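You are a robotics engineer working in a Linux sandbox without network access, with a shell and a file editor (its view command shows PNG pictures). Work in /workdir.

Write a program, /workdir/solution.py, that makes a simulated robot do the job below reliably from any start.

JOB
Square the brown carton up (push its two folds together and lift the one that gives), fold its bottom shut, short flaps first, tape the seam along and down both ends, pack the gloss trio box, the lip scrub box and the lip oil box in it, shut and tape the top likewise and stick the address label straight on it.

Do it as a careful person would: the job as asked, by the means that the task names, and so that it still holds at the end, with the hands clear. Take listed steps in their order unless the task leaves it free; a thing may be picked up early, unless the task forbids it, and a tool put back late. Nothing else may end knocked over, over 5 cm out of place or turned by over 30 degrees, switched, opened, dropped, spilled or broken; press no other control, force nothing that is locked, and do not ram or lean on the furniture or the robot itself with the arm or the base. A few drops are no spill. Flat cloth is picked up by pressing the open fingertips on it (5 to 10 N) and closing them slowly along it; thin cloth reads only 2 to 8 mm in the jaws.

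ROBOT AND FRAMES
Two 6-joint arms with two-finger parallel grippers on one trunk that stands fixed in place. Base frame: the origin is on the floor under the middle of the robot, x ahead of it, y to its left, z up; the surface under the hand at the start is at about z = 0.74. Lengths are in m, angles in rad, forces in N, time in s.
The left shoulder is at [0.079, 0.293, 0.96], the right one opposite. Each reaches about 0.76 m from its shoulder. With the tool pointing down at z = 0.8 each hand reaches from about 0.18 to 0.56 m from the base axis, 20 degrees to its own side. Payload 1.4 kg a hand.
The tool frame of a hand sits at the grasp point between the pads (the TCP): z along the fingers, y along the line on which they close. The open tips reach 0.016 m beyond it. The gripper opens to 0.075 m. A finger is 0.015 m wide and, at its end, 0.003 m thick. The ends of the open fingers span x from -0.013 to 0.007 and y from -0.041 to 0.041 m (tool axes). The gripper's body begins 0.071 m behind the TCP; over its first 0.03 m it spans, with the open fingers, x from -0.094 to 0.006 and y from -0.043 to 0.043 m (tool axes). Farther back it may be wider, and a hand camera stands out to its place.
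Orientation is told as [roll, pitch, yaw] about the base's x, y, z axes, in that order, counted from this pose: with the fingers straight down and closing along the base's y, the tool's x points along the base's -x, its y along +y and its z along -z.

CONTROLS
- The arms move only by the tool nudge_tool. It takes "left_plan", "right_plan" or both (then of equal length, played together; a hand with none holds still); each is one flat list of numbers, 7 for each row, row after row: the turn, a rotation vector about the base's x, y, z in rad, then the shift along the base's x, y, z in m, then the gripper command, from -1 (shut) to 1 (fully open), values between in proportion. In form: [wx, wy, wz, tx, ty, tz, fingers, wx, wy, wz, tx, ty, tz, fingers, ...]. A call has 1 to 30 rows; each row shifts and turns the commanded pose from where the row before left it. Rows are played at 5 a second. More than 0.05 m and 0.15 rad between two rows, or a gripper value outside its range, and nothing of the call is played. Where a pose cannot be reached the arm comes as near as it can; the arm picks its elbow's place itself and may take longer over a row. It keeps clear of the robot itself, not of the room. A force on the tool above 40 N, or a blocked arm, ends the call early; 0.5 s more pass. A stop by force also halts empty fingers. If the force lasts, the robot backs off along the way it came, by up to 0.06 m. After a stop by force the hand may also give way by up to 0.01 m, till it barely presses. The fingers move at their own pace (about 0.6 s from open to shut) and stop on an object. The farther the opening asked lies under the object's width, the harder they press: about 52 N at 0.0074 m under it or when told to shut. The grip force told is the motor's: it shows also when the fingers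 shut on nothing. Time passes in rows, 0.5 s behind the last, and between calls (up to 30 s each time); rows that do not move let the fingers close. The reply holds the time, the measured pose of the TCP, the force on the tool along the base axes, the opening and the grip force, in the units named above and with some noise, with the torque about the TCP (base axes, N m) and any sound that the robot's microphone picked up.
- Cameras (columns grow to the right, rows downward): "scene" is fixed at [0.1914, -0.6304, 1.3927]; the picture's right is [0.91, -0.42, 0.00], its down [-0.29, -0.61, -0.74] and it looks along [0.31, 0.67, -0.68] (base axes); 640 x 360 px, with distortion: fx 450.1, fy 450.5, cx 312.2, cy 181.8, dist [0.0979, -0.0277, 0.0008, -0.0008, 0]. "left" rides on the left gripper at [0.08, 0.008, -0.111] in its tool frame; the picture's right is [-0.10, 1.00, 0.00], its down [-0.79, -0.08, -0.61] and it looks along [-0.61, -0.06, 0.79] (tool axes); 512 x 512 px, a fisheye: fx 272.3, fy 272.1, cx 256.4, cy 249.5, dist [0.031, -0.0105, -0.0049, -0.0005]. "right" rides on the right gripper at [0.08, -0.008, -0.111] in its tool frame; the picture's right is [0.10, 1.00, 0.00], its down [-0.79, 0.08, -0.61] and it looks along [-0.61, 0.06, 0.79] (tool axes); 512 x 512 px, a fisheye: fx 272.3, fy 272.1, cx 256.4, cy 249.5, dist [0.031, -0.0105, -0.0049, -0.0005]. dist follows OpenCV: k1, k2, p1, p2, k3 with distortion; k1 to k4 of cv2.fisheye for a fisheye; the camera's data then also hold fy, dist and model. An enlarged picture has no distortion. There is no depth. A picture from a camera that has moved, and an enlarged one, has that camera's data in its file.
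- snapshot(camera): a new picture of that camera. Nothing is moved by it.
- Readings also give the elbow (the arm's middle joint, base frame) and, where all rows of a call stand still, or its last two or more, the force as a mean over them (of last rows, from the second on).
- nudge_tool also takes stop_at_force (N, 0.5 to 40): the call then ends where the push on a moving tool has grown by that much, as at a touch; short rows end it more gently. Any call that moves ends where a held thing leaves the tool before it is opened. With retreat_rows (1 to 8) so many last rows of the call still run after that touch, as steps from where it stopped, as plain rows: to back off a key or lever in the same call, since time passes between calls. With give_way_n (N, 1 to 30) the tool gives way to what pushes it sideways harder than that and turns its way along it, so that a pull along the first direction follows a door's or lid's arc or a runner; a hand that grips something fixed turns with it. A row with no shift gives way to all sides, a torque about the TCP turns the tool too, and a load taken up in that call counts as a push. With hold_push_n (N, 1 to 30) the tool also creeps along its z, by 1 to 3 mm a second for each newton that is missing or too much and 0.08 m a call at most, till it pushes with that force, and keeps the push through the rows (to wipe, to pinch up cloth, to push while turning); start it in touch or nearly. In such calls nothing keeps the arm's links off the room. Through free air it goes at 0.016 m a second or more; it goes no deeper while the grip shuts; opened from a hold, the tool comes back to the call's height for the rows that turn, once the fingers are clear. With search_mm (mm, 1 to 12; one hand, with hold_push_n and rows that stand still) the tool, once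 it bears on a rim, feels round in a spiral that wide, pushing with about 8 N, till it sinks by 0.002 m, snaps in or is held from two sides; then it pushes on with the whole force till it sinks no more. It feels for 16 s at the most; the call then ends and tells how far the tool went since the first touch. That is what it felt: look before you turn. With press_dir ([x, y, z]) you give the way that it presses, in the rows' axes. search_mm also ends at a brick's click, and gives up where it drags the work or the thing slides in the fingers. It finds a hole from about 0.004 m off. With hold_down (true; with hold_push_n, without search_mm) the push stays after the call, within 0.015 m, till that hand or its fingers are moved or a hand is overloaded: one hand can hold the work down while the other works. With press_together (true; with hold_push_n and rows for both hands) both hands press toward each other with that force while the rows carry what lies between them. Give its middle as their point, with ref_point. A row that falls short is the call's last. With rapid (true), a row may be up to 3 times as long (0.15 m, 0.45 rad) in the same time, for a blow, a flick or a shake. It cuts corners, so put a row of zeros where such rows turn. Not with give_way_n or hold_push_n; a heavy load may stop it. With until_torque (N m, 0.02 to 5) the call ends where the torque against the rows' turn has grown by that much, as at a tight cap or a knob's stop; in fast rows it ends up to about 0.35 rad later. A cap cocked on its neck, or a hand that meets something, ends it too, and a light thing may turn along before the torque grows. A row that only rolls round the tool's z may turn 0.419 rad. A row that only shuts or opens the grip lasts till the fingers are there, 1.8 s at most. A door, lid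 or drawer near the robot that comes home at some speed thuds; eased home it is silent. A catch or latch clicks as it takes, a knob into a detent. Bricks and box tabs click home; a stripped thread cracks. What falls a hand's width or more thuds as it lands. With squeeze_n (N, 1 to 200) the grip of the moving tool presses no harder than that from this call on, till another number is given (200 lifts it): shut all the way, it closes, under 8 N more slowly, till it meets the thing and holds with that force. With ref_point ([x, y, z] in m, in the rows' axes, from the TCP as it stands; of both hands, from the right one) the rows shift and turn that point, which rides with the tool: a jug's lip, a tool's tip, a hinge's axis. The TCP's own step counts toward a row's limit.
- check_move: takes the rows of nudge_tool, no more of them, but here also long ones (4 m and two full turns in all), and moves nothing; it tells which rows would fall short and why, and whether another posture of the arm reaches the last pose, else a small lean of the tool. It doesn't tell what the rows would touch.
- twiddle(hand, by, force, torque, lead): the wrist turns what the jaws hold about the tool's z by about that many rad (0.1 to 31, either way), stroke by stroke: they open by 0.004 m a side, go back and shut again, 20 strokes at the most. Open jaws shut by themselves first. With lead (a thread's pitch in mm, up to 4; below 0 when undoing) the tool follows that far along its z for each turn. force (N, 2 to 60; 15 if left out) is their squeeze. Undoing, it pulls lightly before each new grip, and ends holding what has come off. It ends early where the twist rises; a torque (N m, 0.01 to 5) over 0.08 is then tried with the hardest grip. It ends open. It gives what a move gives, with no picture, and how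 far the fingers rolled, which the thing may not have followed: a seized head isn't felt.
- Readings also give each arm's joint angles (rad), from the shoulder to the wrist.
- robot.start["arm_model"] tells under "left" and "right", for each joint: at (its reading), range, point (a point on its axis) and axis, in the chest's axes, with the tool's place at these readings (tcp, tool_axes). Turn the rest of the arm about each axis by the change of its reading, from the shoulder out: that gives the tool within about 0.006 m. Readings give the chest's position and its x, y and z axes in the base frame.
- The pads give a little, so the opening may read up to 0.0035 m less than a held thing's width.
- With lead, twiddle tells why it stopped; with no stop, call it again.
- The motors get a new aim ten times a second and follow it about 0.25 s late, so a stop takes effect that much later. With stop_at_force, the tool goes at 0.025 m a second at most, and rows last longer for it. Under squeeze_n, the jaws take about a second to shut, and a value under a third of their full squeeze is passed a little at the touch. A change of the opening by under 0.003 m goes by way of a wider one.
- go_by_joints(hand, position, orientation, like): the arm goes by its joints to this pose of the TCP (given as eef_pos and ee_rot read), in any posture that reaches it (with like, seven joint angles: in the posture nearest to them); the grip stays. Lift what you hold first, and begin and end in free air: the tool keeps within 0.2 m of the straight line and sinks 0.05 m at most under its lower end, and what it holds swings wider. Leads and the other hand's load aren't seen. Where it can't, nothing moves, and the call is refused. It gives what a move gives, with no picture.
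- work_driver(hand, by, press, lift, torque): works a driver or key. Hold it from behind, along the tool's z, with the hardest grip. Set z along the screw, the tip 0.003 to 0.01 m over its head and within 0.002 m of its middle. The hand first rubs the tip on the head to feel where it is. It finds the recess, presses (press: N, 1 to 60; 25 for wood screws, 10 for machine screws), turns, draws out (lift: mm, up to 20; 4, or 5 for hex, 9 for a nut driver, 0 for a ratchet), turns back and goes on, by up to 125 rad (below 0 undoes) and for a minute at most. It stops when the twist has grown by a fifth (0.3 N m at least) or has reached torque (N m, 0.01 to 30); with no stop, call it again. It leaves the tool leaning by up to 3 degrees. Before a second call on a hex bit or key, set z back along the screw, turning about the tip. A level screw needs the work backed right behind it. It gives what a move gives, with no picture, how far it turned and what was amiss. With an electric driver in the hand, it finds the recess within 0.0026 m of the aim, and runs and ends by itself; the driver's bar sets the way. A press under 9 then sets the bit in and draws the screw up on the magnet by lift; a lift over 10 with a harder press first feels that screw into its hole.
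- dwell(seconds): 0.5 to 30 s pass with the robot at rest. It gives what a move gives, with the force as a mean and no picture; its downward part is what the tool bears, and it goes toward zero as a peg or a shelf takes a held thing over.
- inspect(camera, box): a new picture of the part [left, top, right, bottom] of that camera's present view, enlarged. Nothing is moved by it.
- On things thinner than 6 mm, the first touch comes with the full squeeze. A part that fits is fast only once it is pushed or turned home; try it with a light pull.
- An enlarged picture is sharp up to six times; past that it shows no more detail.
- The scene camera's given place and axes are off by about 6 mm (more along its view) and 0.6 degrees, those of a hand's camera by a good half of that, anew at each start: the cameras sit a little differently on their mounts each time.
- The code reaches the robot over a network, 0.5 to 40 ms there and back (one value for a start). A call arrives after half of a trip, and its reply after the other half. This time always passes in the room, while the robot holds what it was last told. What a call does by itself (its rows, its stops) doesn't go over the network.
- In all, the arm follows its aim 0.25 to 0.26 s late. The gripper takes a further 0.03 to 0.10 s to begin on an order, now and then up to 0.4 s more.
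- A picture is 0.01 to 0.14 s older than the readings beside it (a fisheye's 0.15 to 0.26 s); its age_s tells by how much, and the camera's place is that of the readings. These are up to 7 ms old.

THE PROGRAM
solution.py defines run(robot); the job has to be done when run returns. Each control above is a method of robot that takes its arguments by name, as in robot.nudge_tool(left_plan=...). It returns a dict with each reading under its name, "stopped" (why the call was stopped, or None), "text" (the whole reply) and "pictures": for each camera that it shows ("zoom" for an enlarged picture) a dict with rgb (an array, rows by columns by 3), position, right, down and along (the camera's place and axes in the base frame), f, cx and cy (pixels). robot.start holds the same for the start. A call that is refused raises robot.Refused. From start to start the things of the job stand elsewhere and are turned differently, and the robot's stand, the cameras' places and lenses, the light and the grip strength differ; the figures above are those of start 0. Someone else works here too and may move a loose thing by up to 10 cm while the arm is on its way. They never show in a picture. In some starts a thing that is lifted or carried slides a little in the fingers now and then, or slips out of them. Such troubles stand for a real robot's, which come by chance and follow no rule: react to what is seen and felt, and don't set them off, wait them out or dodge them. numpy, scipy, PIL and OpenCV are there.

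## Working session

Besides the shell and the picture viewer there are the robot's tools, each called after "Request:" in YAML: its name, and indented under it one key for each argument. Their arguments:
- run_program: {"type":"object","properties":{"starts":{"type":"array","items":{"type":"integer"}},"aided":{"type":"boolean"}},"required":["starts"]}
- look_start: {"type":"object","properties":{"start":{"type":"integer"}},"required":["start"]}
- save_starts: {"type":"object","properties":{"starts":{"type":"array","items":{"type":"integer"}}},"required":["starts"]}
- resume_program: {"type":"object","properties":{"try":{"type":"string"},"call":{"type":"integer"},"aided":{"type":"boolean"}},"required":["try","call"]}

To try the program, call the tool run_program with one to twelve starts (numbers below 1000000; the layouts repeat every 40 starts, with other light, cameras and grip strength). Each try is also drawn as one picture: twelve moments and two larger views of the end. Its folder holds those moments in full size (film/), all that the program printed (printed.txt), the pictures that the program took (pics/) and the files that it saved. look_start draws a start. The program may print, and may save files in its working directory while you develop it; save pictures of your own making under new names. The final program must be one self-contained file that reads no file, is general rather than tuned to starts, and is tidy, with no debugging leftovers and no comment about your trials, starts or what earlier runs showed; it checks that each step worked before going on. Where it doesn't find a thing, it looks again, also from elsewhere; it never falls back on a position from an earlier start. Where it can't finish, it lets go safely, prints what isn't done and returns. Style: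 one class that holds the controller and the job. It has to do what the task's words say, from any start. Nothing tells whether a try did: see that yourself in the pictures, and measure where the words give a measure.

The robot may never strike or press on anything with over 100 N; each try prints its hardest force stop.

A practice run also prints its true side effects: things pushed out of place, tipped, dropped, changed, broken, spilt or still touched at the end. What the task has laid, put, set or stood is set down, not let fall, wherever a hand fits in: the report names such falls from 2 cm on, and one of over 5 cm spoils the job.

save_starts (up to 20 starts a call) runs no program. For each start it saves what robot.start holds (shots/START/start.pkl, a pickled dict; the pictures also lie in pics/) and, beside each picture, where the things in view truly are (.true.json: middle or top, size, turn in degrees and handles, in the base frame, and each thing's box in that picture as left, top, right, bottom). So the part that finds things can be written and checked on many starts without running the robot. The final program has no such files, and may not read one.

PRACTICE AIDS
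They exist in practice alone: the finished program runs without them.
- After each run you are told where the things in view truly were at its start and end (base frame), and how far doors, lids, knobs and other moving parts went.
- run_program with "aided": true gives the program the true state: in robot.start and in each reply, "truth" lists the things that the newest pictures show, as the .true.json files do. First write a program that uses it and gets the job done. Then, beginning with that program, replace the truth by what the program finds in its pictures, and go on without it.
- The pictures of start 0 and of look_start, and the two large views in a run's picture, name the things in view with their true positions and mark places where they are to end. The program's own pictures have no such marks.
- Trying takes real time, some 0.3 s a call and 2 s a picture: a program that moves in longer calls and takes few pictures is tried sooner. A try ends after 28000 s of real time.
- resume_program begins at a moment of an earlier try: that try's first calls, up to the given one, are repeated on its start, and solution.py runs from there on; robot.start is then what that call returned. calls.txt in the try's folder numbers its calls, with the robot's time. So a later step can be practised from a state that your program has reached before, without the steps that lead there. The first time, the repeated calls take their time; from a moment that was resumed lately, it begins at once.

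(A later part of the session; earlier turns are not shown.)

```bash
cd /workdir; ls; wc -l src/*; cat src/a_base.py
```

```text
__pycache__
cal1.py
dbg.py
dev.py
dry.py
dv.py
e1.py
e10.py
e11.py
e12.py
e13.py
e14.py
e15.py
e16.py
e17.py
e18.py
e2.py
e3.py
e4.py
e5.py
e6.py
e7.py
e8.py
e9.py
fake.py
ff.py
fl.py
g1.py
gn.py
ik1.py
ik2.py
lf.py
lib.py
lib2.py
lib3.py
lk.py
maps.py
mk.sh
mont.py
nv.py
pics
ro.py
runs
shots
solution.py
sq.py
src
src_ctx5
start0
t1.py
t10.py
t11.py
t12.py
t13.py
t14.py
t15.py
t16.py
t17.py
t18.py
t19.py
t2.py
t3.py
t4.py
t5.py
t6.py
t6b.py
t7.py
t8.py
t9.py
v
vis.py
  216 src/a_base.py
  241 src/ba_vision.py
   69 src/bb_things.py
  214 src/c_move.py
  179 src/d_see.py
   19 src/x_probe.py
   21 src/x_survey.py
   49 src/z_dev.py
 1008 total
"""Squares up a flat carton, shuts and tapes its bottom, packs three boxes, shuts and tapes its top and labels it.

Lengths are in m. Angles are in degrees, except joint angles and rotation vectors, which are in rad.
"""
from collections import namedtuple
from functools import cache, reduce

import cv2
import numpy as np
from scipy.ndimage import gaussian_filter1d, maximum_filter1d
from scipy.spatial.transform import Rotation

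EX, EY, EZ = np.eye(3)
DEG = np.pi / 180
HANDS = ('left', 'right')
OTHER = {'left': 'right', 'right': 'left'}
TABLE = .74


class Trouble(Exception):
    """A step did not go as it should."""


# ---------------------------------------------------------------- geometry

Box = namedtuple('Box', 'c R half')


def vec(*values):
    return np.array(values, float)


def dot(a, b):
    return np.einsum('...i,...i', a, b)


def length(v):
    return np.sqrt(dot(v, v))


def unit(v):
    return v / (length(v)[..., None] + 1e-12)


def cos(angle):
    return np.cos(angle * DEG)


def sin(angle):
    return np.sin(angle * DEG)


def mix(a, b, angle):
    """The direction a, turned by the angle toward the direction b, which is square to it."""
    return a * cos(angle) + b * sin(angle)


def heading(angle):
    return mix(EX, EY, angle)


def yaw_of(v):
    return np.arctan2(v[1], v[0]) / DEG


def wrap(angle, period=360):
    return (angle + period / 2) % period - period / 2


def turn(rotation_vector):
    return cv2.Rodrigues(np.asarray(rotation_vector, float))[0]


def turn_of(R):
    return Rotation.from_matrix(R).as_rotvec()


def yawed(angle):
    return turn(EZ * angle * DEG)


def frame_zx(z, x):
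    z = unit(z)
    x = unit(x - z * (x @ z))
    return np.c_[x, np.cross(z, x), z]


def frame_zy(z, y):
    return frame_zx(z, np.cross(y, z))


def at_height(p, z):
    return vec(p[0], p[1], z)


def box_gap(box, points):
    d = np.abs((points - box.c) @ box.R) - box.half
    return length(np.maximum(d, 0)) + np.minimum(reduce(np.maximum, d.T).T, 0)


def ball_gap(a, b):
    return (length(a[0][..., :, None, :] - b[0][..., None, :, :]) - a[1][:, None] - b[1]).min((-1, -2))


# ---------------------------------------------------------------- the arms

# Where an arm's first joint lies, and the axes of its mount.
Arm = namedtuple('Arm', 'root R')
ARMS = {'left': Arm(vec(.06, .3, .96), np.eye(3)), 'right': Arm(vec(.06, -.3, .96), np.eye(3))}
SHOULDER, UPPER_ARM, FOREARM, WRIST, HAND, HAND_OFFSET, ELBOW_BEND = .02, .264, .2523, .0739, .1664, .044, 13.76 * DEG
LIMITS = np.array([[-140, 140], [-88, 118], [14, 175], [-88, 88], [2, 178], [-118, 118]]) * DEG
STIFFNESS = vec(80, 80, 80, 10, 10, 10)
FRICTION = vec(.45, 1.25, .9, 1, .85, .85) * DEG
TIP = vec(0, 0, .016)
LENS = vec(.08, 0, -.111)
FINGER_BALLS = np.array([[0, .002, .011, .005], [-.005, .003, -.003, .008], [-.002, .005, -.02, .008],
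                         [-.022, .005, -.022, .009], [-.006, .01, -.042, .012], [-.024, .01, -.042, .012],
                         [-.045, .01, -.045, .012]])
PALM_BALLS = np.array([[x, y, -.072, .018] for x in (-.079, -.044, -.009) for y in (-.028, 0, .028)]
                      + [[-.044, 0, z, .032] for z in (-.11, -.14, -.17)]
                      + [[.035, 0, -.11, .02], [.085, 0, -.12, .024]])
FINGER_ENDS = [0, 1, 2, 3, 7, 8, 9, 10]

# A waypoint: pose of the TCP, grip command, and the force that the tool is to exert at its point `at`.
Way = namedtuple('Way', 'p R grip force at', defaults=(None, None, None, None, TIP))
# A joint target: angles, the side on which each joint's friction lies, the wrench to exert, grip command.
Target = namedtuple('Target', 'q side wrench grip')


def forward(arm, q):
    """Position and axes of the TCP, and a point on and the direction of each joint's axis."""
    q1, q2, q3, q4, q5, q6 = np.moveaxis(np.asarray(q, float), -1, 0)[..., None]
    ahead, left, high = arm.R.T
    out, side = np.cos(q1) * ahead + np.sin(q1) * left, np.cos(q1) * left - np.sin(q1) * ahead

    def lean(angle):
        return np.cos(angle) * high + np.sin(angle) * out

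    shoulder = arm.root + SHOULDER * out
    elbow = shoulder + UPPER_ARM * lean(q2)
    wrist = elbow + FOREARM * lean(q2 + q3 - ELBOW_BEND)
    link, up = lean(q2 + q3 + q4), lean(q2 + q3 + q4 - np.pi / 2)
    knuckle = wrist + WRIST * link
    z, across = link * np.sin(q5) + side * np.cos(q5), side * np.sin(q5) - link * np.cos(q5)
    x, y = across * np.sin(q6) - up * np.cos(q6), across * np.cos(q6) + up * np.sin(q6)
    return (knuckle + HAND * z + HAND_OFFSET * x, np.stack([x, y, z], -1),
            np.stack([arm.root + 0 * out, shoulder, elbow, wrist, knuckle, knuckle], -2),
            np.stack([high + 0 * out, side, side, side, -up, z], -2))


def inverse(arm, p, R):
    """Joint angles for a pose, and their least distance from a limit (below 0: out of reach)."""
    x, y, z = np.moveaxis(arm.R.T @ R, -1, 0)
    knuckle = (p - arm.root) @ arm.R - HAND * z - HAND_OFFSET * x
    q1 = np.arctan2(knuckle[..., 1], knuckle[..., 0])
    c, s = np.cos(q1)[..., None], np.sin(q1)[..., None]
    out, side = c * EX + s * EY, c * EY - s * EX
    link = np.arctan2(-z[..., 2], dot(z, out)) + np.pi / 2
    r, t = dot(knuckle, out) - SHOULDER - WRIST * np.sin(link), knuckle[..., 2] - WRIST * np.cos(link)
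    stretch = (r * r + t * t - UPPER_ARM ** 2 - FOREARM ** 2) / (2 * UPPER_ARM * FOREARM)
    bend = np.arccos(np.clip(stretch, -1, 1))
    q2 = np.arctan2(r, t) - np.arctan2(FOREARM * np.sin(bend), UPPER_ARM + FOREARM * np.cos(bend))
    q3 = bend + ELBOW_BEND
    up = np.sin(link)[..., None] * EZ - np.cos(link)[..., None] * out
    q = np.stack([q1, q2, q3, link - q2 - q3, np.arccos(np.clip(dot(z, side), -1, 1)),
                  np.arctan2(dot(y, up), -dot(x, up))], -1)
    return q, np.minimum(q - LIMITS[:, 0], LIMITS[:, 1] - q).min(-1) - np.maximum(stretch - 1, 0)


def jacobian(arm, q):
    p, _, points, axes = forward(arm, q)
    return np.vstack([np.cross(axes, p - points).T, axes.T])


def arm_balls(arm, q, grip, held=None):
    """Centres and radii of the balls that cover the hand, the arm and what is held."""
    p, R, points, axes = forward(arm, q)
    finger = FINGER_BALLS + vec(0, .01875 * (grip + 1), 0, 0)
    local = np.vstack([finger, finger * vec(1, -1, 1, 1), PALM_BALLS] + ([] if held is None else [held]))
    t = np.linspace(.2, 1, 5)[:, None]
    centres = [p[..., None, :] + local[:, :3] @ np.swapaxes(R, -1, -2), points[..., 4:5, :] - .06 * axes[..., 4:5, :]]
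    centres += [points[..., i:i + 1, :] * (1 - t) + points[..., i + 1:i + 2, :] * t for i in (2, 1)]
    return np.concatenate(centres, -2), np.r_[local[:, 3], .04, [.042] * 5, [.05] * 5]


def opening(width):
    """The grip command that opens the jaws this wide."""
    return min(width / .0375 - 1, 1)


def tip(p, R, grip=None, force=None, at=TIP):
    """The waypoint that puts the tool's point `at` at p."""
    return Way(p - R @ at, R, grip, force, at)


def poke(p, R, way, force=None):
    """Shut fingers, with the corner of their tip that leads along `way` at p."""
    return tip(p, R, -1, force, TIP + np.clip(3 * way @ R, -1, 1) * vec(.006, .003, 0))


def shifted(way, shift):
    return way._replace(p=way.p + shift)


def fan(z, x, spreads=(12, 24), rolls=range(0, 360, 30)):
    """Tool orientations round the direction z, the nearest first."""
    tilts = [0 * EX] + [heading(way) * spread * DEG for spread in spreads for way in range(0, 360, 45)]
    return [frame_zx(z, x) @ turn(tilt) @ yawed(roll) for tilt in tilts for roll in rolls]


def pace(rows, gentle_end):
    """The fractions of a stretch that are done after each row."""
    done = np.cumsum([1] * int(np.ceil(rows - .999)) + [.6, .3, .1] if gentle_end and rows > 1.5
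                     else [1] * int(np.ceil(rows - 1e-6)))
    return done / done[-1]
```

```bash
cd /workdir; cat src/ba_vision.py
```

```text
# ---------------------------------------------------------------- seeing

Camera = namedtuple('Camera', 'p R lens')
# A hand camera's picture (logarithmic colours, nan where the robot hides the scene) and its arm's joint readings.
View = namedtuple('View', 'hand q mount image')
# Points along edges, the stretch that each stands for, the way to the edge's bright side, and its kind.
Edges = namedtuple('Edges', 'points steps sides kinds')
# Fitted parameters and cameras, the information on both, and for each view how much edge each point lies on.
Fit = namedtuple('Fit', 'x cameras information support')
STEP, LINE, ANY = range(3)
GAZE = frame_zx(vec(-.3, 0, 1), EX)
WOBBLE = np.repeat([.002, .35 * DEG], 3)
ERROR_SPREADS = np.r_[vec(1, 1, 1, 2.5, 2, 2.5) * DEG, .003, .003, .004, [.35 * DEG] * 3, .009, .007, .004, [.7 * DEG] * 3]
# Brightness, red over green and green over blue against the table's wood, and the spread of brightness and hue.
COLOURS = {'wood': (0, 0, 0, .4, .04), 'card': (-.35, .07, .07, .4, .04), 'tape': (-.32, .23, .32, .6, .11),
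           'pink': (-.15, .23, -.34, .5, .11), 'green': (-.17, -.33, -.08, .5, .1), 'yellow': (-.15, 0, .42, .5, .12),
           'red': (-.46, .72, -.13, .6, .2), 'white': (.15, -.13, -.22, .35, .07), 'black': (-1.3, -.2, -.3, .5, .14)}


def project(camera, points):
    fx, fy, cx, cy, *dist = camera.lens
    x, y, z = np.moveaxis((points - camera.p) @ camera.R, -1, 0)
    r = np.hypot(x, y) + 1e-12
    angle = np.arctan2(r, z)
    scale = angle * np.polyval([*dist[::-1], 1], np.minimum(angle ** 2, 1.5)) / r
    return np.stack([cx + fx * x * scale, cy + fy * y * scale], -1)


def wobbled(camera, x):
    return camera._replace(p=camera.p + camera.R @ x[:3], R=camera.R @ turn(x[3:]))


def carried(mount, p, R):
    return mount._replace(p=p + R @ mount.p, R=R @ mount.R)


def arm_of(hand, error):
    return Arm(ARMS[hand].root + error[12:15], turn(error[15:]))


def camera_of(view, error):
    """The camera of a view, given the errors of the joints' zeros, of the camera's mount and of the arm's mount."""
    return wobbled(carried(view.mount, *forward(arm_of(view.hand, error), view.q + error[:6])[:2]), error[6:12])


def colours(image, pixels):
    flat = pixels.reshape(len(pixels), -1, 2).astype(np.float32)
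    found = cv2.remap(image, flat[..., 0], flat[..., 1], cv2.INTER_LINEAR, borderValue=(np.nan,) * 3)
    return found.reshape(*pixels.shape[:-1], 3)


def tints(values):
    return values @ np.array([[1 / 3, 1, 0], [1 / 3, -1, 1], [1 / 3, 0, -1]], np.float32)


def likeness(tint, colour):
    *mean, light, hue = COLOURS[colour]
    miss = (tint - mean) / (light, hue, hue)
    return np.exp(-dot(miss, miss) / 2)


def gaze_at(target, direction, distance, up):
    """The waypoint from which a hand's camera has the target in the clear part of its picture."""
    R = frame_zx(direction, up) @ GAZE.T
    return Way(target - unit(direction) * distance - R @ LENS, R, 1)


def blind_spots(mount, grip, size):
    """The pixels that show the hand itself or lie outside the lens."""
    finger = np.array([[.008, -.002, .019], [-.008, -.002, .019], [.008, .006, .019], [.008, -.002, -.07],
                       [-.055, -.002, -.04], [.008, .012, -.03], [.01, .03, -.06], [-.05, .03, -.06]])
    finger = finger + EY * .01875 * (grip + 1)
    body = np.array([[x, y, z] for x in (-.09, .01) for y in (-.048, .048) for z in (-.062, -.09, -.2)])
    rows, columns = np.indices(size)
    mask = (np.hypot(columns - mount.lens[2], rows - mount.lens[3]) > 290).astype(np.uint8)
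    for part in (finger, finger * vec(1, -1, 1), body):
        between = np.linspace(part[:, None], part[None], 5).reshape(-1, 3)
        cv2.fillConvexPoly(mask, cv2.convexHull(project(mount, between).astype(np.int32)), 1)
    return mask


def hidden(eye, points, solids):
    """Whether a box stands between the eye and each point."""
    rays, found = points - eye, np.zeros(points.shape[:-1], bool)
    for box in solids:
        start, way, half = (eye - box.c) @ box.R, rays @ box.R + 1e-12, box.half - .0006
        near, far = (-np.sign(way) * half - start) / way, (np.sign(way) * half - start) / way
        enter, leave = reduce(np.maximum, near.T).T, reduce(np.minimum, far.T).T
        found |= (enter < np.minimum(leave, 1)) & (leave > 0)
    return found


def square_grid(reach, cell):
    steps = np.arange(-reach, reach + 1) * cell
    return np.stack(np.meshgrid(steps, steps, 0, indexing='ij'), -1)[:, :, 0]


def best_match(charts, cell, marks, yaws, allowed):
    """Score, cell and yaw at which the marks, coloured rectangles, stand out best in their charts."""
    best = (-9, 0, 0)
    for yaw in yaws:
        score = allowed - 1.
        for chart, (_, middle, half, framed) in zip(charts, marks):
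            around = square_grid(int((length(np.abs(middle[:2]) + half) * 1.1 + .02) / cell), cell) @ yawed(yaw) - middle
            gap = np.maximum(np.abs(around[..., 0]) - half[0], np.abs(around[..., 1]) - half[1])
            inside, band = gap < 0, (gap > 0) & (gap < .012 + .1 * min(half))
            weights = (inside / inside.sum() - framed * band / band.sum()) / len(marks)
            score = score + cv2.filter2D(chart, -1, weights.astype(np.float32), borderType=cv2.BORDER_CONSTANT)
        best = max(best, (score.max(), score.argmax(), yaw))
    return best


def edge(a, b, side=EZ, kind=ANY, gap=.012):
    count = max(int(length(b - a) / gap + .5 + 1e-6), 1)
    same = np.ones((count, 1))
    return Edges(a + (b - a) * (np.arange(count)[:, None] + .5) / count, same * (b - a) / count, same * side,
                 np.full(count, kind))


def circle(centre, radius, count):
    out = heading(np.linspace(0, 360, count, endpoint=False)[:, None])
    return Edges(centre + out * radius, np.cross(EZ, out) * radius * 4 / count, out, np.full(count, ANY))


def joined(edges):
    return Edges(*map(np.concatenate, zip(*edges)))


def placed(edges, c, R):
    return Edges(c + edges.points @ R.T, edges.steps @ R.T, edges.sides @ R.T, edges.kinds)


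def moved(box, c, R):
    return Box(c + R @ box.c, R @ box.R, box.half)


@cache
def block_edges(half, gap):
    axes = np.diag(half)
    return joined([edge(a * axes[i - 1] + b * axes[i - 2] - axes[i], a * axes[i - 1] + b * axes[i - 2] + axes[i], gap=gap)
                   for i in range(3) if half[i] > .004 for a in (-1, 1) for b in (-1, 1)])


def edges_of(boxes, gap=.012):
    return joined([placed(block_edges(tuple(box.half), gap), box.c, box.R) for box in boxes])


def trace(camera, edges):
    """Where the edges' points lie in the picture, their stretch, and the direction to their bright side."""
    pixels = project(camera, edges.points)
    along = project(camera, edges.points + edges.steps) - pixels
    across = unit(along[:, ::-1] * vec(1, -1))
    flip = dot(project(camera, edges.points + edges.sides * .002) - pixels, across) < 0
    return pixels, along, np.where(flip[:, None], -across, across)


def edge_profiles(image, pixels, along, across, kinds, reach):
    """How much edge there is beside each point, every half pixel, and whether the point is in the picture."""
    offsets = np.arange(-reach - 4, reach + 4.1, .5)[:, None, None]
    spread = np.linspace(-.4, .4, 5)[:, None]
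    values = colours(image, pixels[:, None, None] + across[:, None, None] * offsets + along[:, None, None] * spread).mean(2)
    slope = gaussian_filter1d(values, 1.6, 1, order=1, truncate=3) * 4
    valley = gaussian_filter1d(values.mean(2), 2.2, 1, order=2, truncate=3) * 24
    strength = np.choose(kinds[:, None], [slope.mean(2), valley, length(slope) * .7])
    strength = np.maximum(np.nan_to_num(strength[:, 8:-8]), 0)
    return strength / (strength + .1), np.isfinite(values[:, len(offsets) // 2, 0])


def climb(J, x, profiles, blur, rng):
    """The change of the parameters x, in units of their spread, that puts most edge under the points."""
    middle, rows, best = profiles.shape[1] // 2, np.arange(len(profiles)), np.zeros(len(x))
    covariance = np.linalg.inv(J.T @ J / len(J) / (2 * blur) ** 2 + np.eye(len(x)))
    for b in np.geomspace(blur, max(blur / 4, .5), 6):
        soft = gaussian_filter1d(maximum_filter1d(profiles, int(b * 2) * 2 + 1, 1), b * 1.4, 1)
        soft[:, [0, -1]] = 0
        tries = best + rng.normal(size=(1000, len(x))) @ np.linalg.cholesky(covariance).T
        score = soft[rows, np.clip(np.rint(tries @ J.T * 2).astype(int) + middle, 0, 2 * middle)].mean(1)
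        elite = tries[np.argsort(.002 * ((x + tries) ** 2).sum(1) - score)[:40]]
        best = elite[:12].mean(0)
        covariance = (elite - best).T @ (elite - best) / 30 + np.eye(len(x)) * 1e-6
    return best


def snuggle(J, x, profiles):
    """The change of x that puts the points on the nearest edges, its information, and how much edge they have."""
    offsets, rows = (np.arange(profiles.shape[1]) - profiles.shape[1] // 2) / 2, np.arange(len(profiles))
    peak = (profiles * np.exp(-offsets ** 2 / 18))[:, 1:-1].argmax(1) + 1
    before, top, after = (profiles[rows, peak + k] for k in (-1, 0, 1))
    miss = offsets[peak] + .25 * np.clip((after - before) / (2 * top - before - after + 1e-6), -1, 1)
    change = np.zeros(len(x))
    for _ in range(6):
        weight = top / (1 + ((miss - J @ change) / .8) ** 2)
        information = J.T @ (J * weight[:, None])
        change = np.linalg.solve(information + np.eye(len(x)), J.T @ (weight * miss) - x)
    return change, information, weight


def cut_out(image, wood, names):
    """The picture with an even bright ground in place of all that has none of these colours."""
    tint = tints(cv2.blur(image, (3, 3))) - wood
    mask = np.clip(3 * sum(likeness(tint, name) for name in names) - .6, 0, 1).astype(np.float32)
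    mask = cv2.morphologyEx(np.nan_to_num(mask), cv2.MORPH_CLOSE, np.ones((7, 7)))[..., None]
    return mask * image + (1 - mask) * np.float32(wood[0] + .2)


def fit_edges(images, cameras, model, spreads, reach, rng, wobble):
    """Fits model(x, eye), which gives edges and the solids that may hide them, and the cameras to the pictures.

    Each picture comes whole, for the fine fit, and cut out, for the search.
    """
    count, scale = len(spreads), np.r_[spreads, np.tile(wobble, len(cameras))]

    def scene(x, i):
        x = x * scale
        return wobbled(cameras[i], x[count + 6 * i:][:6]), *model(x[:count], cameras[i].p)

    x = np.zeros(len(scale))
    for reach, blur in ((reach, reach / 8), (12, 1.8), (4, 0), (3, 0)):
        parts = []
        for i, image in enumerate(images):
            camera, edges, solids = scene(x, i)
            pixels, along, across = trace(camera, edges)
            profiles, seen = edge_profiles(image[blur > 0], pixels, along, across, edges.kinds, reach)
            J = np.zeros((len(pixels), len(x)))
            for k in [*range(count), *range(count + 6 * i, count + 6 * i + 6)]:
                nudged = scene(x + np.eye(len(x))[k] * .01, i)
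                J[:, k] = dot(project(nudged[0], nudged[1].points) - pixels, across) * 100
            parts.append((J, profiles, seen & ~hidden(camera.p, edges.points, solids)))
        J, profiles, seen = map(np.concatenate, zip(*parts))
        J, profiles, support = J[seen], profiles[seen], np.full(len(seen), np.nan)
        if len(J) < 10:
            return Fit(x[:count], cameras, None, np.zeros(1))
        if blur:
            x = x + climb(J, x, profiles, blur, rng)
        else:
            change, information, support[seen] = snuggle(J, x, profiles)
            x = x + change
    return Fit((x * scale)[:count], [scene(x, i)[0] for i in range(len(cameras))],
               information / np.outer(scale, scale), support)
```

```bash
cd /workdir; cat src/bb_things.py src/c_move.py
```

```text
# ---------------------------------------------------------------- the things

# Half the size of a thing that stands on the table, its colours, its coloured rectangles, the yaws that it may have,
# and a function that gives its edges and solids for an eye; all in its own frame.
Thing = namedtuple('Thing', 'half colours marks yaws shape')
# A level rectangle of one colour; a framed one has another colour all round it.
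Mark = namedtuple('Mark', 'colour middle half framed', defaults=(True,))


def block(centre, half):
    return Box(vec(*centre), np.eye(3), vec(*half))


def flat_shape(eye):
    """Edges and creases of the flat carton; x runs from the fold under its upper short wall to the other fold."""
    def at(x, y):
        return vec(x, y, min((x + .19) / .16, 1) * .0056)

    edges = [edge(at(.19, -.048), at(.19, .048), EX, STEP), edge(at(-.03, -.045), at(-.03, .045), EX, LINE)]
    for k in (1, -1):
        edges += [edge(at(.188, k * .052), at(.188, k * .128), EX, STEP),
                  edge(at(-.187, k * .0465), at(-.033, k * .0465), EY, LINE),
                  edge(at(-.027, k * .05), at(.187, k * .05), EY, LINE),
                  edge(at(-.03, k * .055), at(-.03, k * .125), EX, LINE)]
        facing = (eye[1] * k - .13) / eye[2]
        if facing < 0:
            edges += [edge(at(-.027, k * .13), at(.187, k * .13), EY * k, STEP),
                      edge(at(-.187, k * .1265), at(-.033, k * .1265), EY * k, STEP)]
        else:
            edges += [edge(vec(-.187, k * .13, -.007), vec(.027, k * .13, -.007), EY * k, STEP)]
        if facing > .3:
            edges += [edge(at(-.027, k * .13), at(.187, k * .13), -EY * k, STEP)]
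    height = -.007 * (eye[0] < -.19)
    return joined(edges + [edge(vec(-.189, -.125, height), vec(-.189, .125, height), -EX, STEP)]), []


def plain_box(colour, *half):
    box = block((0, 0, 0), half)
    return Thing(box.half, [colour], [Mark(colour, (0, 0, half[2]), half[:2])], range(0, 180, 9),
                 lambda eye: (edges_of([box], .007), [box]))


ROLLER, ROLL, GUN_WEIGHT = vec(.141, -.05, 0), vec(.036, .009, 0), 4.5
HANDLE = block((-.0915, -.017, 0), (.0615, .0105, .017))
GUN_EDGES = joined([circle(ROLL + EZ * .024, .053, 40), circle(ROLL + EZ * .025, .038, 32),
                    circle(ROLL + EZ * .029, .015, 12), circle(ROLLER + EZ * .025, .012, 12), edges_of([HANDLE], .009)])
GUN_BALLS = np.array([[x, -.017, 0, .019] for x in (-.14, -.11, -.08, -.05)]
                     + [[*(ROLL + heading(a) * .026), .032] for a in range(0, 360, 60)]
                     + [[x, y, z, .012] for x, y in ((.141, -.05), (.118, -.034), (.1, -.02)) for z in (-.018, .018)])
LABEL = block((0, -.026, .0375), (.038, .057, .0002))
FEEDER = block((0, .004, 0), (.06, .055, .037))
BOXES = ('gloss trio box', 'lip oil box', 'lip scrub box')
THINGS = {
    'flat carton': Thing(vec(.19, .13, .007), ['card'], [Mark('card', (0, 0, 0), (.19, .13))], range(-180, 0, 4), flat_shape),
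    'gloss trio box': plain_box('pink', .0525, .025, .013),
    'lip oil box': plain_box('yellow', .0475, .016, .016),
    'lip scrub box': plain_box('green', .026, .026, .02),
    'tape gun': Thing(vec(.154, .063, .029), ['red', 'tape', 'black'],
                      [Mark('red', (.036, .009, .026), (.034, .034)), Mark('red', (-.09, -.017, .015), (.06, .012))],
                      range(-180, 180, 6), lambda eye: (GUN_EDGES, [HANDLE, block(ROLL, (.04, .04, .022))])),
    'label feeder': Thing(vec(.06, .085, .038), ['white', 'black'],
                          [Mark('white', LABEL.c, LABEL.half[:2]), Mark('black', (0, .045, .037), (.055, .011), False)]
                          + [Mark('black', (x, 0, .037), (.009, .05), False) for x in (-.05, .05)],
                          range(-180, 0, 6), lambda eye: (edges_of([LABEL, FEEDER], .009), [LABEL, FEEDER])),
    'table': Thing(vec(.36, .6, 0), [], [Mark('wood', (0, 0, 0), (.36, .6), False)], range(-60, 60, 2), None),
    'leaflet': Thing(vec(.21, .03, 0), [], [Mark('white', (0, .03, 0), (.21, .03)), Mark('wood', (0, -.015, 0), (.21, .015), False)],
                     None, None)}

class Packer:
    """The controller and the job."""

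    def __init__(self, robot):
        self.robot, self.reading = robot, robot.start
        self.rng = np.random.default_rng(0)
        self.error = {h: np.zeros(18) for h in HANDS}
        self.arm = dict(ARMS)
        self.wood = {h: np.zeros(3) for h in HANDS}
        self.bias = {h: np.zeros(6) for h in HANDS}
        self.load = {h: (0., TIP) for h in HANDS}
        self.held = {h: None for h in HANDS}
        self.sent, self.target, self.mount = {}, {}, {}
        for h in HANDS:
            self.take_over(h, opening(self.reading[h + '_grip_width']))
        self.room = {'table': Box(vec(.6, 0, TABLE - .1), np.eye(3), vec(1, 2, .1)),
                     'trunk': Box(vec(-.025, 0, .86), np.eye(3), vec(.197, .425, .025)),
                     'mast': Box(vec(-.1, 0, 1.3), np.eye(3), vec(.08, .08, .5))}
        self.table_top = self.carton = self.spot = None
        self.gun = self.gun_home = self.gun_in_hand = self.label = None
        self.boxes = {}

    # ------------------------------------------------------------ moving

    def read_pose(self, h):
        R = Rotation.from_euler('xyz', self.reading[h + '_ee_rot']).as_matrix() * vec(-1, 1, -1)
        return np.array(self.reading[h + '_eef_pos']), R

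    def joints(self, h):
        return inverse(ARMS[h], *self.read_pose(h))[0] + self.error[h][:6]

    def pose(self, h):
        return Way(*forward(self.arm[h], self.joints(h))[:2])

    def wanted(self, h):
        return Way(*forward(self.arm[h], self.target[h].q)[:2])

    def lag(self, h, at=TIP):
        """How far the tool's point `at` has still to go to where it is wanted."""
        wanted, pose = self.wanted(h), self.pose(h)
        return wanted.p + wanted.R @ at - pose.p - pose.R @ at

    def width(self, h):
        return self.reading[h + '_grip_width']

    def take_over(self, h, grip):
        """Goes on from where the arm stands."""
        self.sent[h] = self.read_pose(h)
        self.target[h] = Target(self.joints(h), np.zeros(6), np.zeros(6), grip)
        self.bias[h] = np.zeros(6)

    def wait(self, seconds):
        self.reading = self.robot.dwell(seconds=seconds)

    def command_for(self, h, target):
        """The pose to send so that the soft joints come to rest at the target and exert its wrench."""
        weight, centre = self.load[h]
        wrench = target.wrench + weight * np.r_[EZ, np.cross(forward(self.arm[h], target.q)[1] @ centre, EZ)]
        q = (target.q - self.error[h][:6] + self.bias[h] + FRICTION * target.side
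             + jacobian(self.arm[h], target.q).T @ wrench / STIFFNESS)
        return forward(ARMS[h], np.clip(q, LIMITS[:, 0] + .005, LIMITS[:, 1] - .005))[:2]

    def trim(self, h, free=(), at=TIP):
        """Makes up for what the joints trail by, but not for a trail of the point `at` along the directions `free`."""
        target = self.target[h]
        error = target.q - self.joints(h)
        if len(free):
            J = jacobian(self.arm[h], target.q)
            N = np.array(free) @ (J[:3] + np.cross(J[3:].T, self.wanted(h).R @ at).T)
            error = error - (N / STIFFNESS).T @ np.linalg.solve((N / STIFFNESS) @ N.T, N @ error)
        most = vec(4, 4, 4, 12, 12, 12) * DEG
        self.bias[h] = np.clip(self.bias[h] + .7 * error, -most, most)
        self.target[h] = target._replace(side=np.clip(target.side + error / (.4 * DEG), -1, 1))

    @staticmethod
    def next_target(before, q, wrench, grip):
        return Target(q, np.clip(before.side + (q - before.q) / (.15 * DEG), -1, 1), wrench, grip)

    def play(self, targets):
        """Sends a list of joint targets, one for each moving hand in each row."""
        rows, sent = [], {h: self.sent[h] for h in targets[0]}
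        for target in targets:
            step = {}
            for h in sent:
                p, R = self.command_for(h, target[h])
                step[h] = np.r_[turn_of(R @ sent[h][1].T), p - sent[h][0]]
            n = int(max(max(length(x[:3]) / .149, length(x[3:]) / .0495) for x in step.values())) + 1
            for _ in range(n):
                sent = {h: (sent[h][0] + x[3:] / n, turn(x[:3] / n) @ sent[h][1]) for h, x in step.items()}
                rows.append(({h: [*map(float, x / n), float(target[h].grip)] for h, x in step.items()}, sent, target))
        for i in range(0, len(rows), 30):
            part = rows[i:i + 30]
            self.reading = self.robot.nudge_tool(**{h + '_plan': [x for row in part for x in row[0][h]] for h in sent})
            self.sent.update(part[-1][1])
            self.target.update(part[-1][2])
            if self.reading['stopped'] or 'out of reach' in self.reading['text']:
                for h in sent:
                    self.take_over(h, self.target[h].grip)
                raise Trouble(f"a move was stopped ({self.reading['stopped'] or 'out of reach'})")

    def move(self, paths, speed=.1, spin=.6, rest=1):
        """Moves the hands together along straight lines through their waypoints."""
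        paths = {h: path if isinstance(path, list) else [path] for h, path in paths.items()}
        now, targets, count = {h: self.target[h] for h in paths}, [], max(map(len, paths.values()))
        for i in range(count):
            stretches, rows = {}, 1
            for h, path in paths.items():
                way, (p0, R0) = path[min(i, len(path) - 1)], forward(self.arm[h], now[h].q)[:2]
                p, R = p0 if way.p is None else way.p, R0 if way.R is None else way.R
                force = np.zeros(3) if way.force is None else way.force
                start, rotation = p0 + R0 @ way.at, turn_of(R @ R0.T)
                shift, change = p + R @ way.at - start, np.r_[force, np.cross(R @ way.at, force)] - now[h].wrench
                stretches[h] = way, start, shift, R0, rotation, now[h], change
                rows = max(rows, 5 * length(shift) / speed, 5 * length(rotation) / spin, length(change[:3]) / 4)
            for t in pace(rows, i == count - 1):
                for h, (way, start, shift, R0, rotation, first, change) in stretches.items():
                    R = turn(rotation * t) @ R0
                    q, margin = inverse(self.arm[h], start + shift * t - R @ way.at, R)
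                    if margin < -4 * DEG:
                        raise Trouble(f'the {h} arm cannot reach a place on its way')
                    grip = first.grip if way.grip is None else way.grip
                    now[h] = self.next_target(now[h], q, first.wrench + change * t, grip)
                targets.append(dict(now))
        self.play(targets + targets[-1:] * rest)

    def jaws(self, h, grip):
        self.play([{h: self.target[h]._replace(grip=grip)}] * 5)

    def balls(self, h, q=None, grip=None):
        target = self.target[h]
        return arm_balls(self.arm[h], target.q if q is None else q, target.grip if grip is None else grip, self.held[h])

    def clearance(self, h, q, grip=None, ignore=(), touching=False, extra=()):
        """Least distance of the arm in the postures q from the room and the other arm."""
        centres, radii = self.balls(h, q, grip)
        if touching:
            radii[FINGER_ENDS] = -1
        joints, t = forward(self.arm[h], q)[2], np.linspace(0, 1, 5)[:, None]
        boxes = [box for name, box in self.room.items() if not name.startswith(ignore)] + list(extra)
        gaps = [(box_gap(box, centres) - radii).min(-1) for box in boxes]
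        gaps.append(ball_gap((centres[..., :-11, :], radii[:-11]), (joints[..., 1:2, :] * (1 - t) + joints[..., 2:3, :] * t, t[:, 0] * 0 + .052)))
        if 'arm' not in ignore:
            gaps.append(ball_gap((centres, radii), self.balls(OTHER[h])) - .01)
        return np.min(gaps, 0)

    def rate(self, h, paths, ignore=(), room=.015, extra=()):
        """For each path: 1 where it keeps well off the joints' limits and the room, below 0 where it does not."""
        q, margin = inverse(self.arm[h], np.array([[w.p for w in path] for path in paths]),
                            np.array([[w.R for w in path] for path in paths]))
        score = np.minimum(margin.min(1) / (20 * DEG), 1)
        score[np.abs(np.diff(q, axis=1)).max((1, 2), initial=0) > 2.2] = -1
        some = score > 0
        if some.any():
            gap = self.clearance(h, q[some], paths[0][0].grip, ignore, True, extra).min(1)
            score[some] = np.minimum(score[some], gap / room)
        return score

    def choose(self, h, options, path_of, ignore=(), room=.015, extra=()):
        """The option whose path rates best, earlier ones being preferred."""
        score = self.rate(h, [path_of(option) for option in options], ignore, room, extra)
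        best = np.argmax(score - np.linspace(0, .3, len(options)))
        if score[best] < -.3:
            raise Trouble(f'the {h} hand finds no room for its work')
        return options[best]

    def route(self, h, goal, grip):
        """The postures by which the arm gets to the goal and keeps off everything."""
        start, t = self.target[h].q, np.linspace(0, 1, 16)[:, None]
        ends = self.clearance(h, np.array([start, goal]), grip)

        def cost(*via):
            legs = list(zip((start, *via), (*via, goal)))
            q = np.concatenate([a + (b - a) * t for a, b in legs])
            p = forward(self.arm[h], q)[0]
            need = np.minimum(ends[0] + .3 * length(p - p[0]), ends[1] + .3 * length(p - p[-1])) - .003
            lack = (np.minimum(need, .03) - self.clearance(h, q, grip)).max()
            return max(lack, 0), sum(np.abs(b - a).max() for a, b in legs)

        best, best_via = cost(), []
        for i in range(600):
            if best[0] == 0 and (i == 0 or i > 50):
                break
            if len(best_via) and i % 2:
                around, spread = best_via, .3
            else:
                shares = vec(.5) if i % 4 else vec(.1, .9)
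                around, spread = start + (goal - start) * shares[:, None] + vec(0, -.15, -.1, 0, 0, 0), 1
            via = around + spread * vec(.3, .35, .35, .35, .3, .15) * self.rng.normal(size=around.shape)
            via = np.clip(via, LIMITS[:, 0] + .1, LIMITS[:, 1] - .1)
            tried = cost(*via)
            if tried < best:
                best, best_via = tried, via
        if best[0] > .015:
            raise Trouble(f'the {h} arm finds no free way')
        return [*best_via, goal]

    def go(self, h, way, spin=.9):
        """Takes the hand through free air to the waypoint."""
        goal, margin = inverse(self.arm[h], way.p, way.R)
        if margin < -2 * DEG:
            raise Trouble(f'the {h} arm cannot reach its place')
        now, targets = self.target[h], []
        grip = now.grip if way.grip is None else way.grip
        self.bias[h] = np.zeros(6)
        for q in self.route(h, goal, max(grip, now.grip)):
            q0 = now.q
            rows = max(5 * (np.abs(q - q0) * vec(1, 1, 1, .8, .8, .7)).max() / spin,
                       length(forward(self.arm[h], q)[0] - forward(self.arm[h], q0)[0]) / (.06 * spin), 1)
            for t in pace(rows, q is goal):
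                now = self.next_target(now, q0 + (q - q0) * t, np.zeros(6), grip)
                targets.append({h: now})
        self.play(targets + targets[-1:])
```

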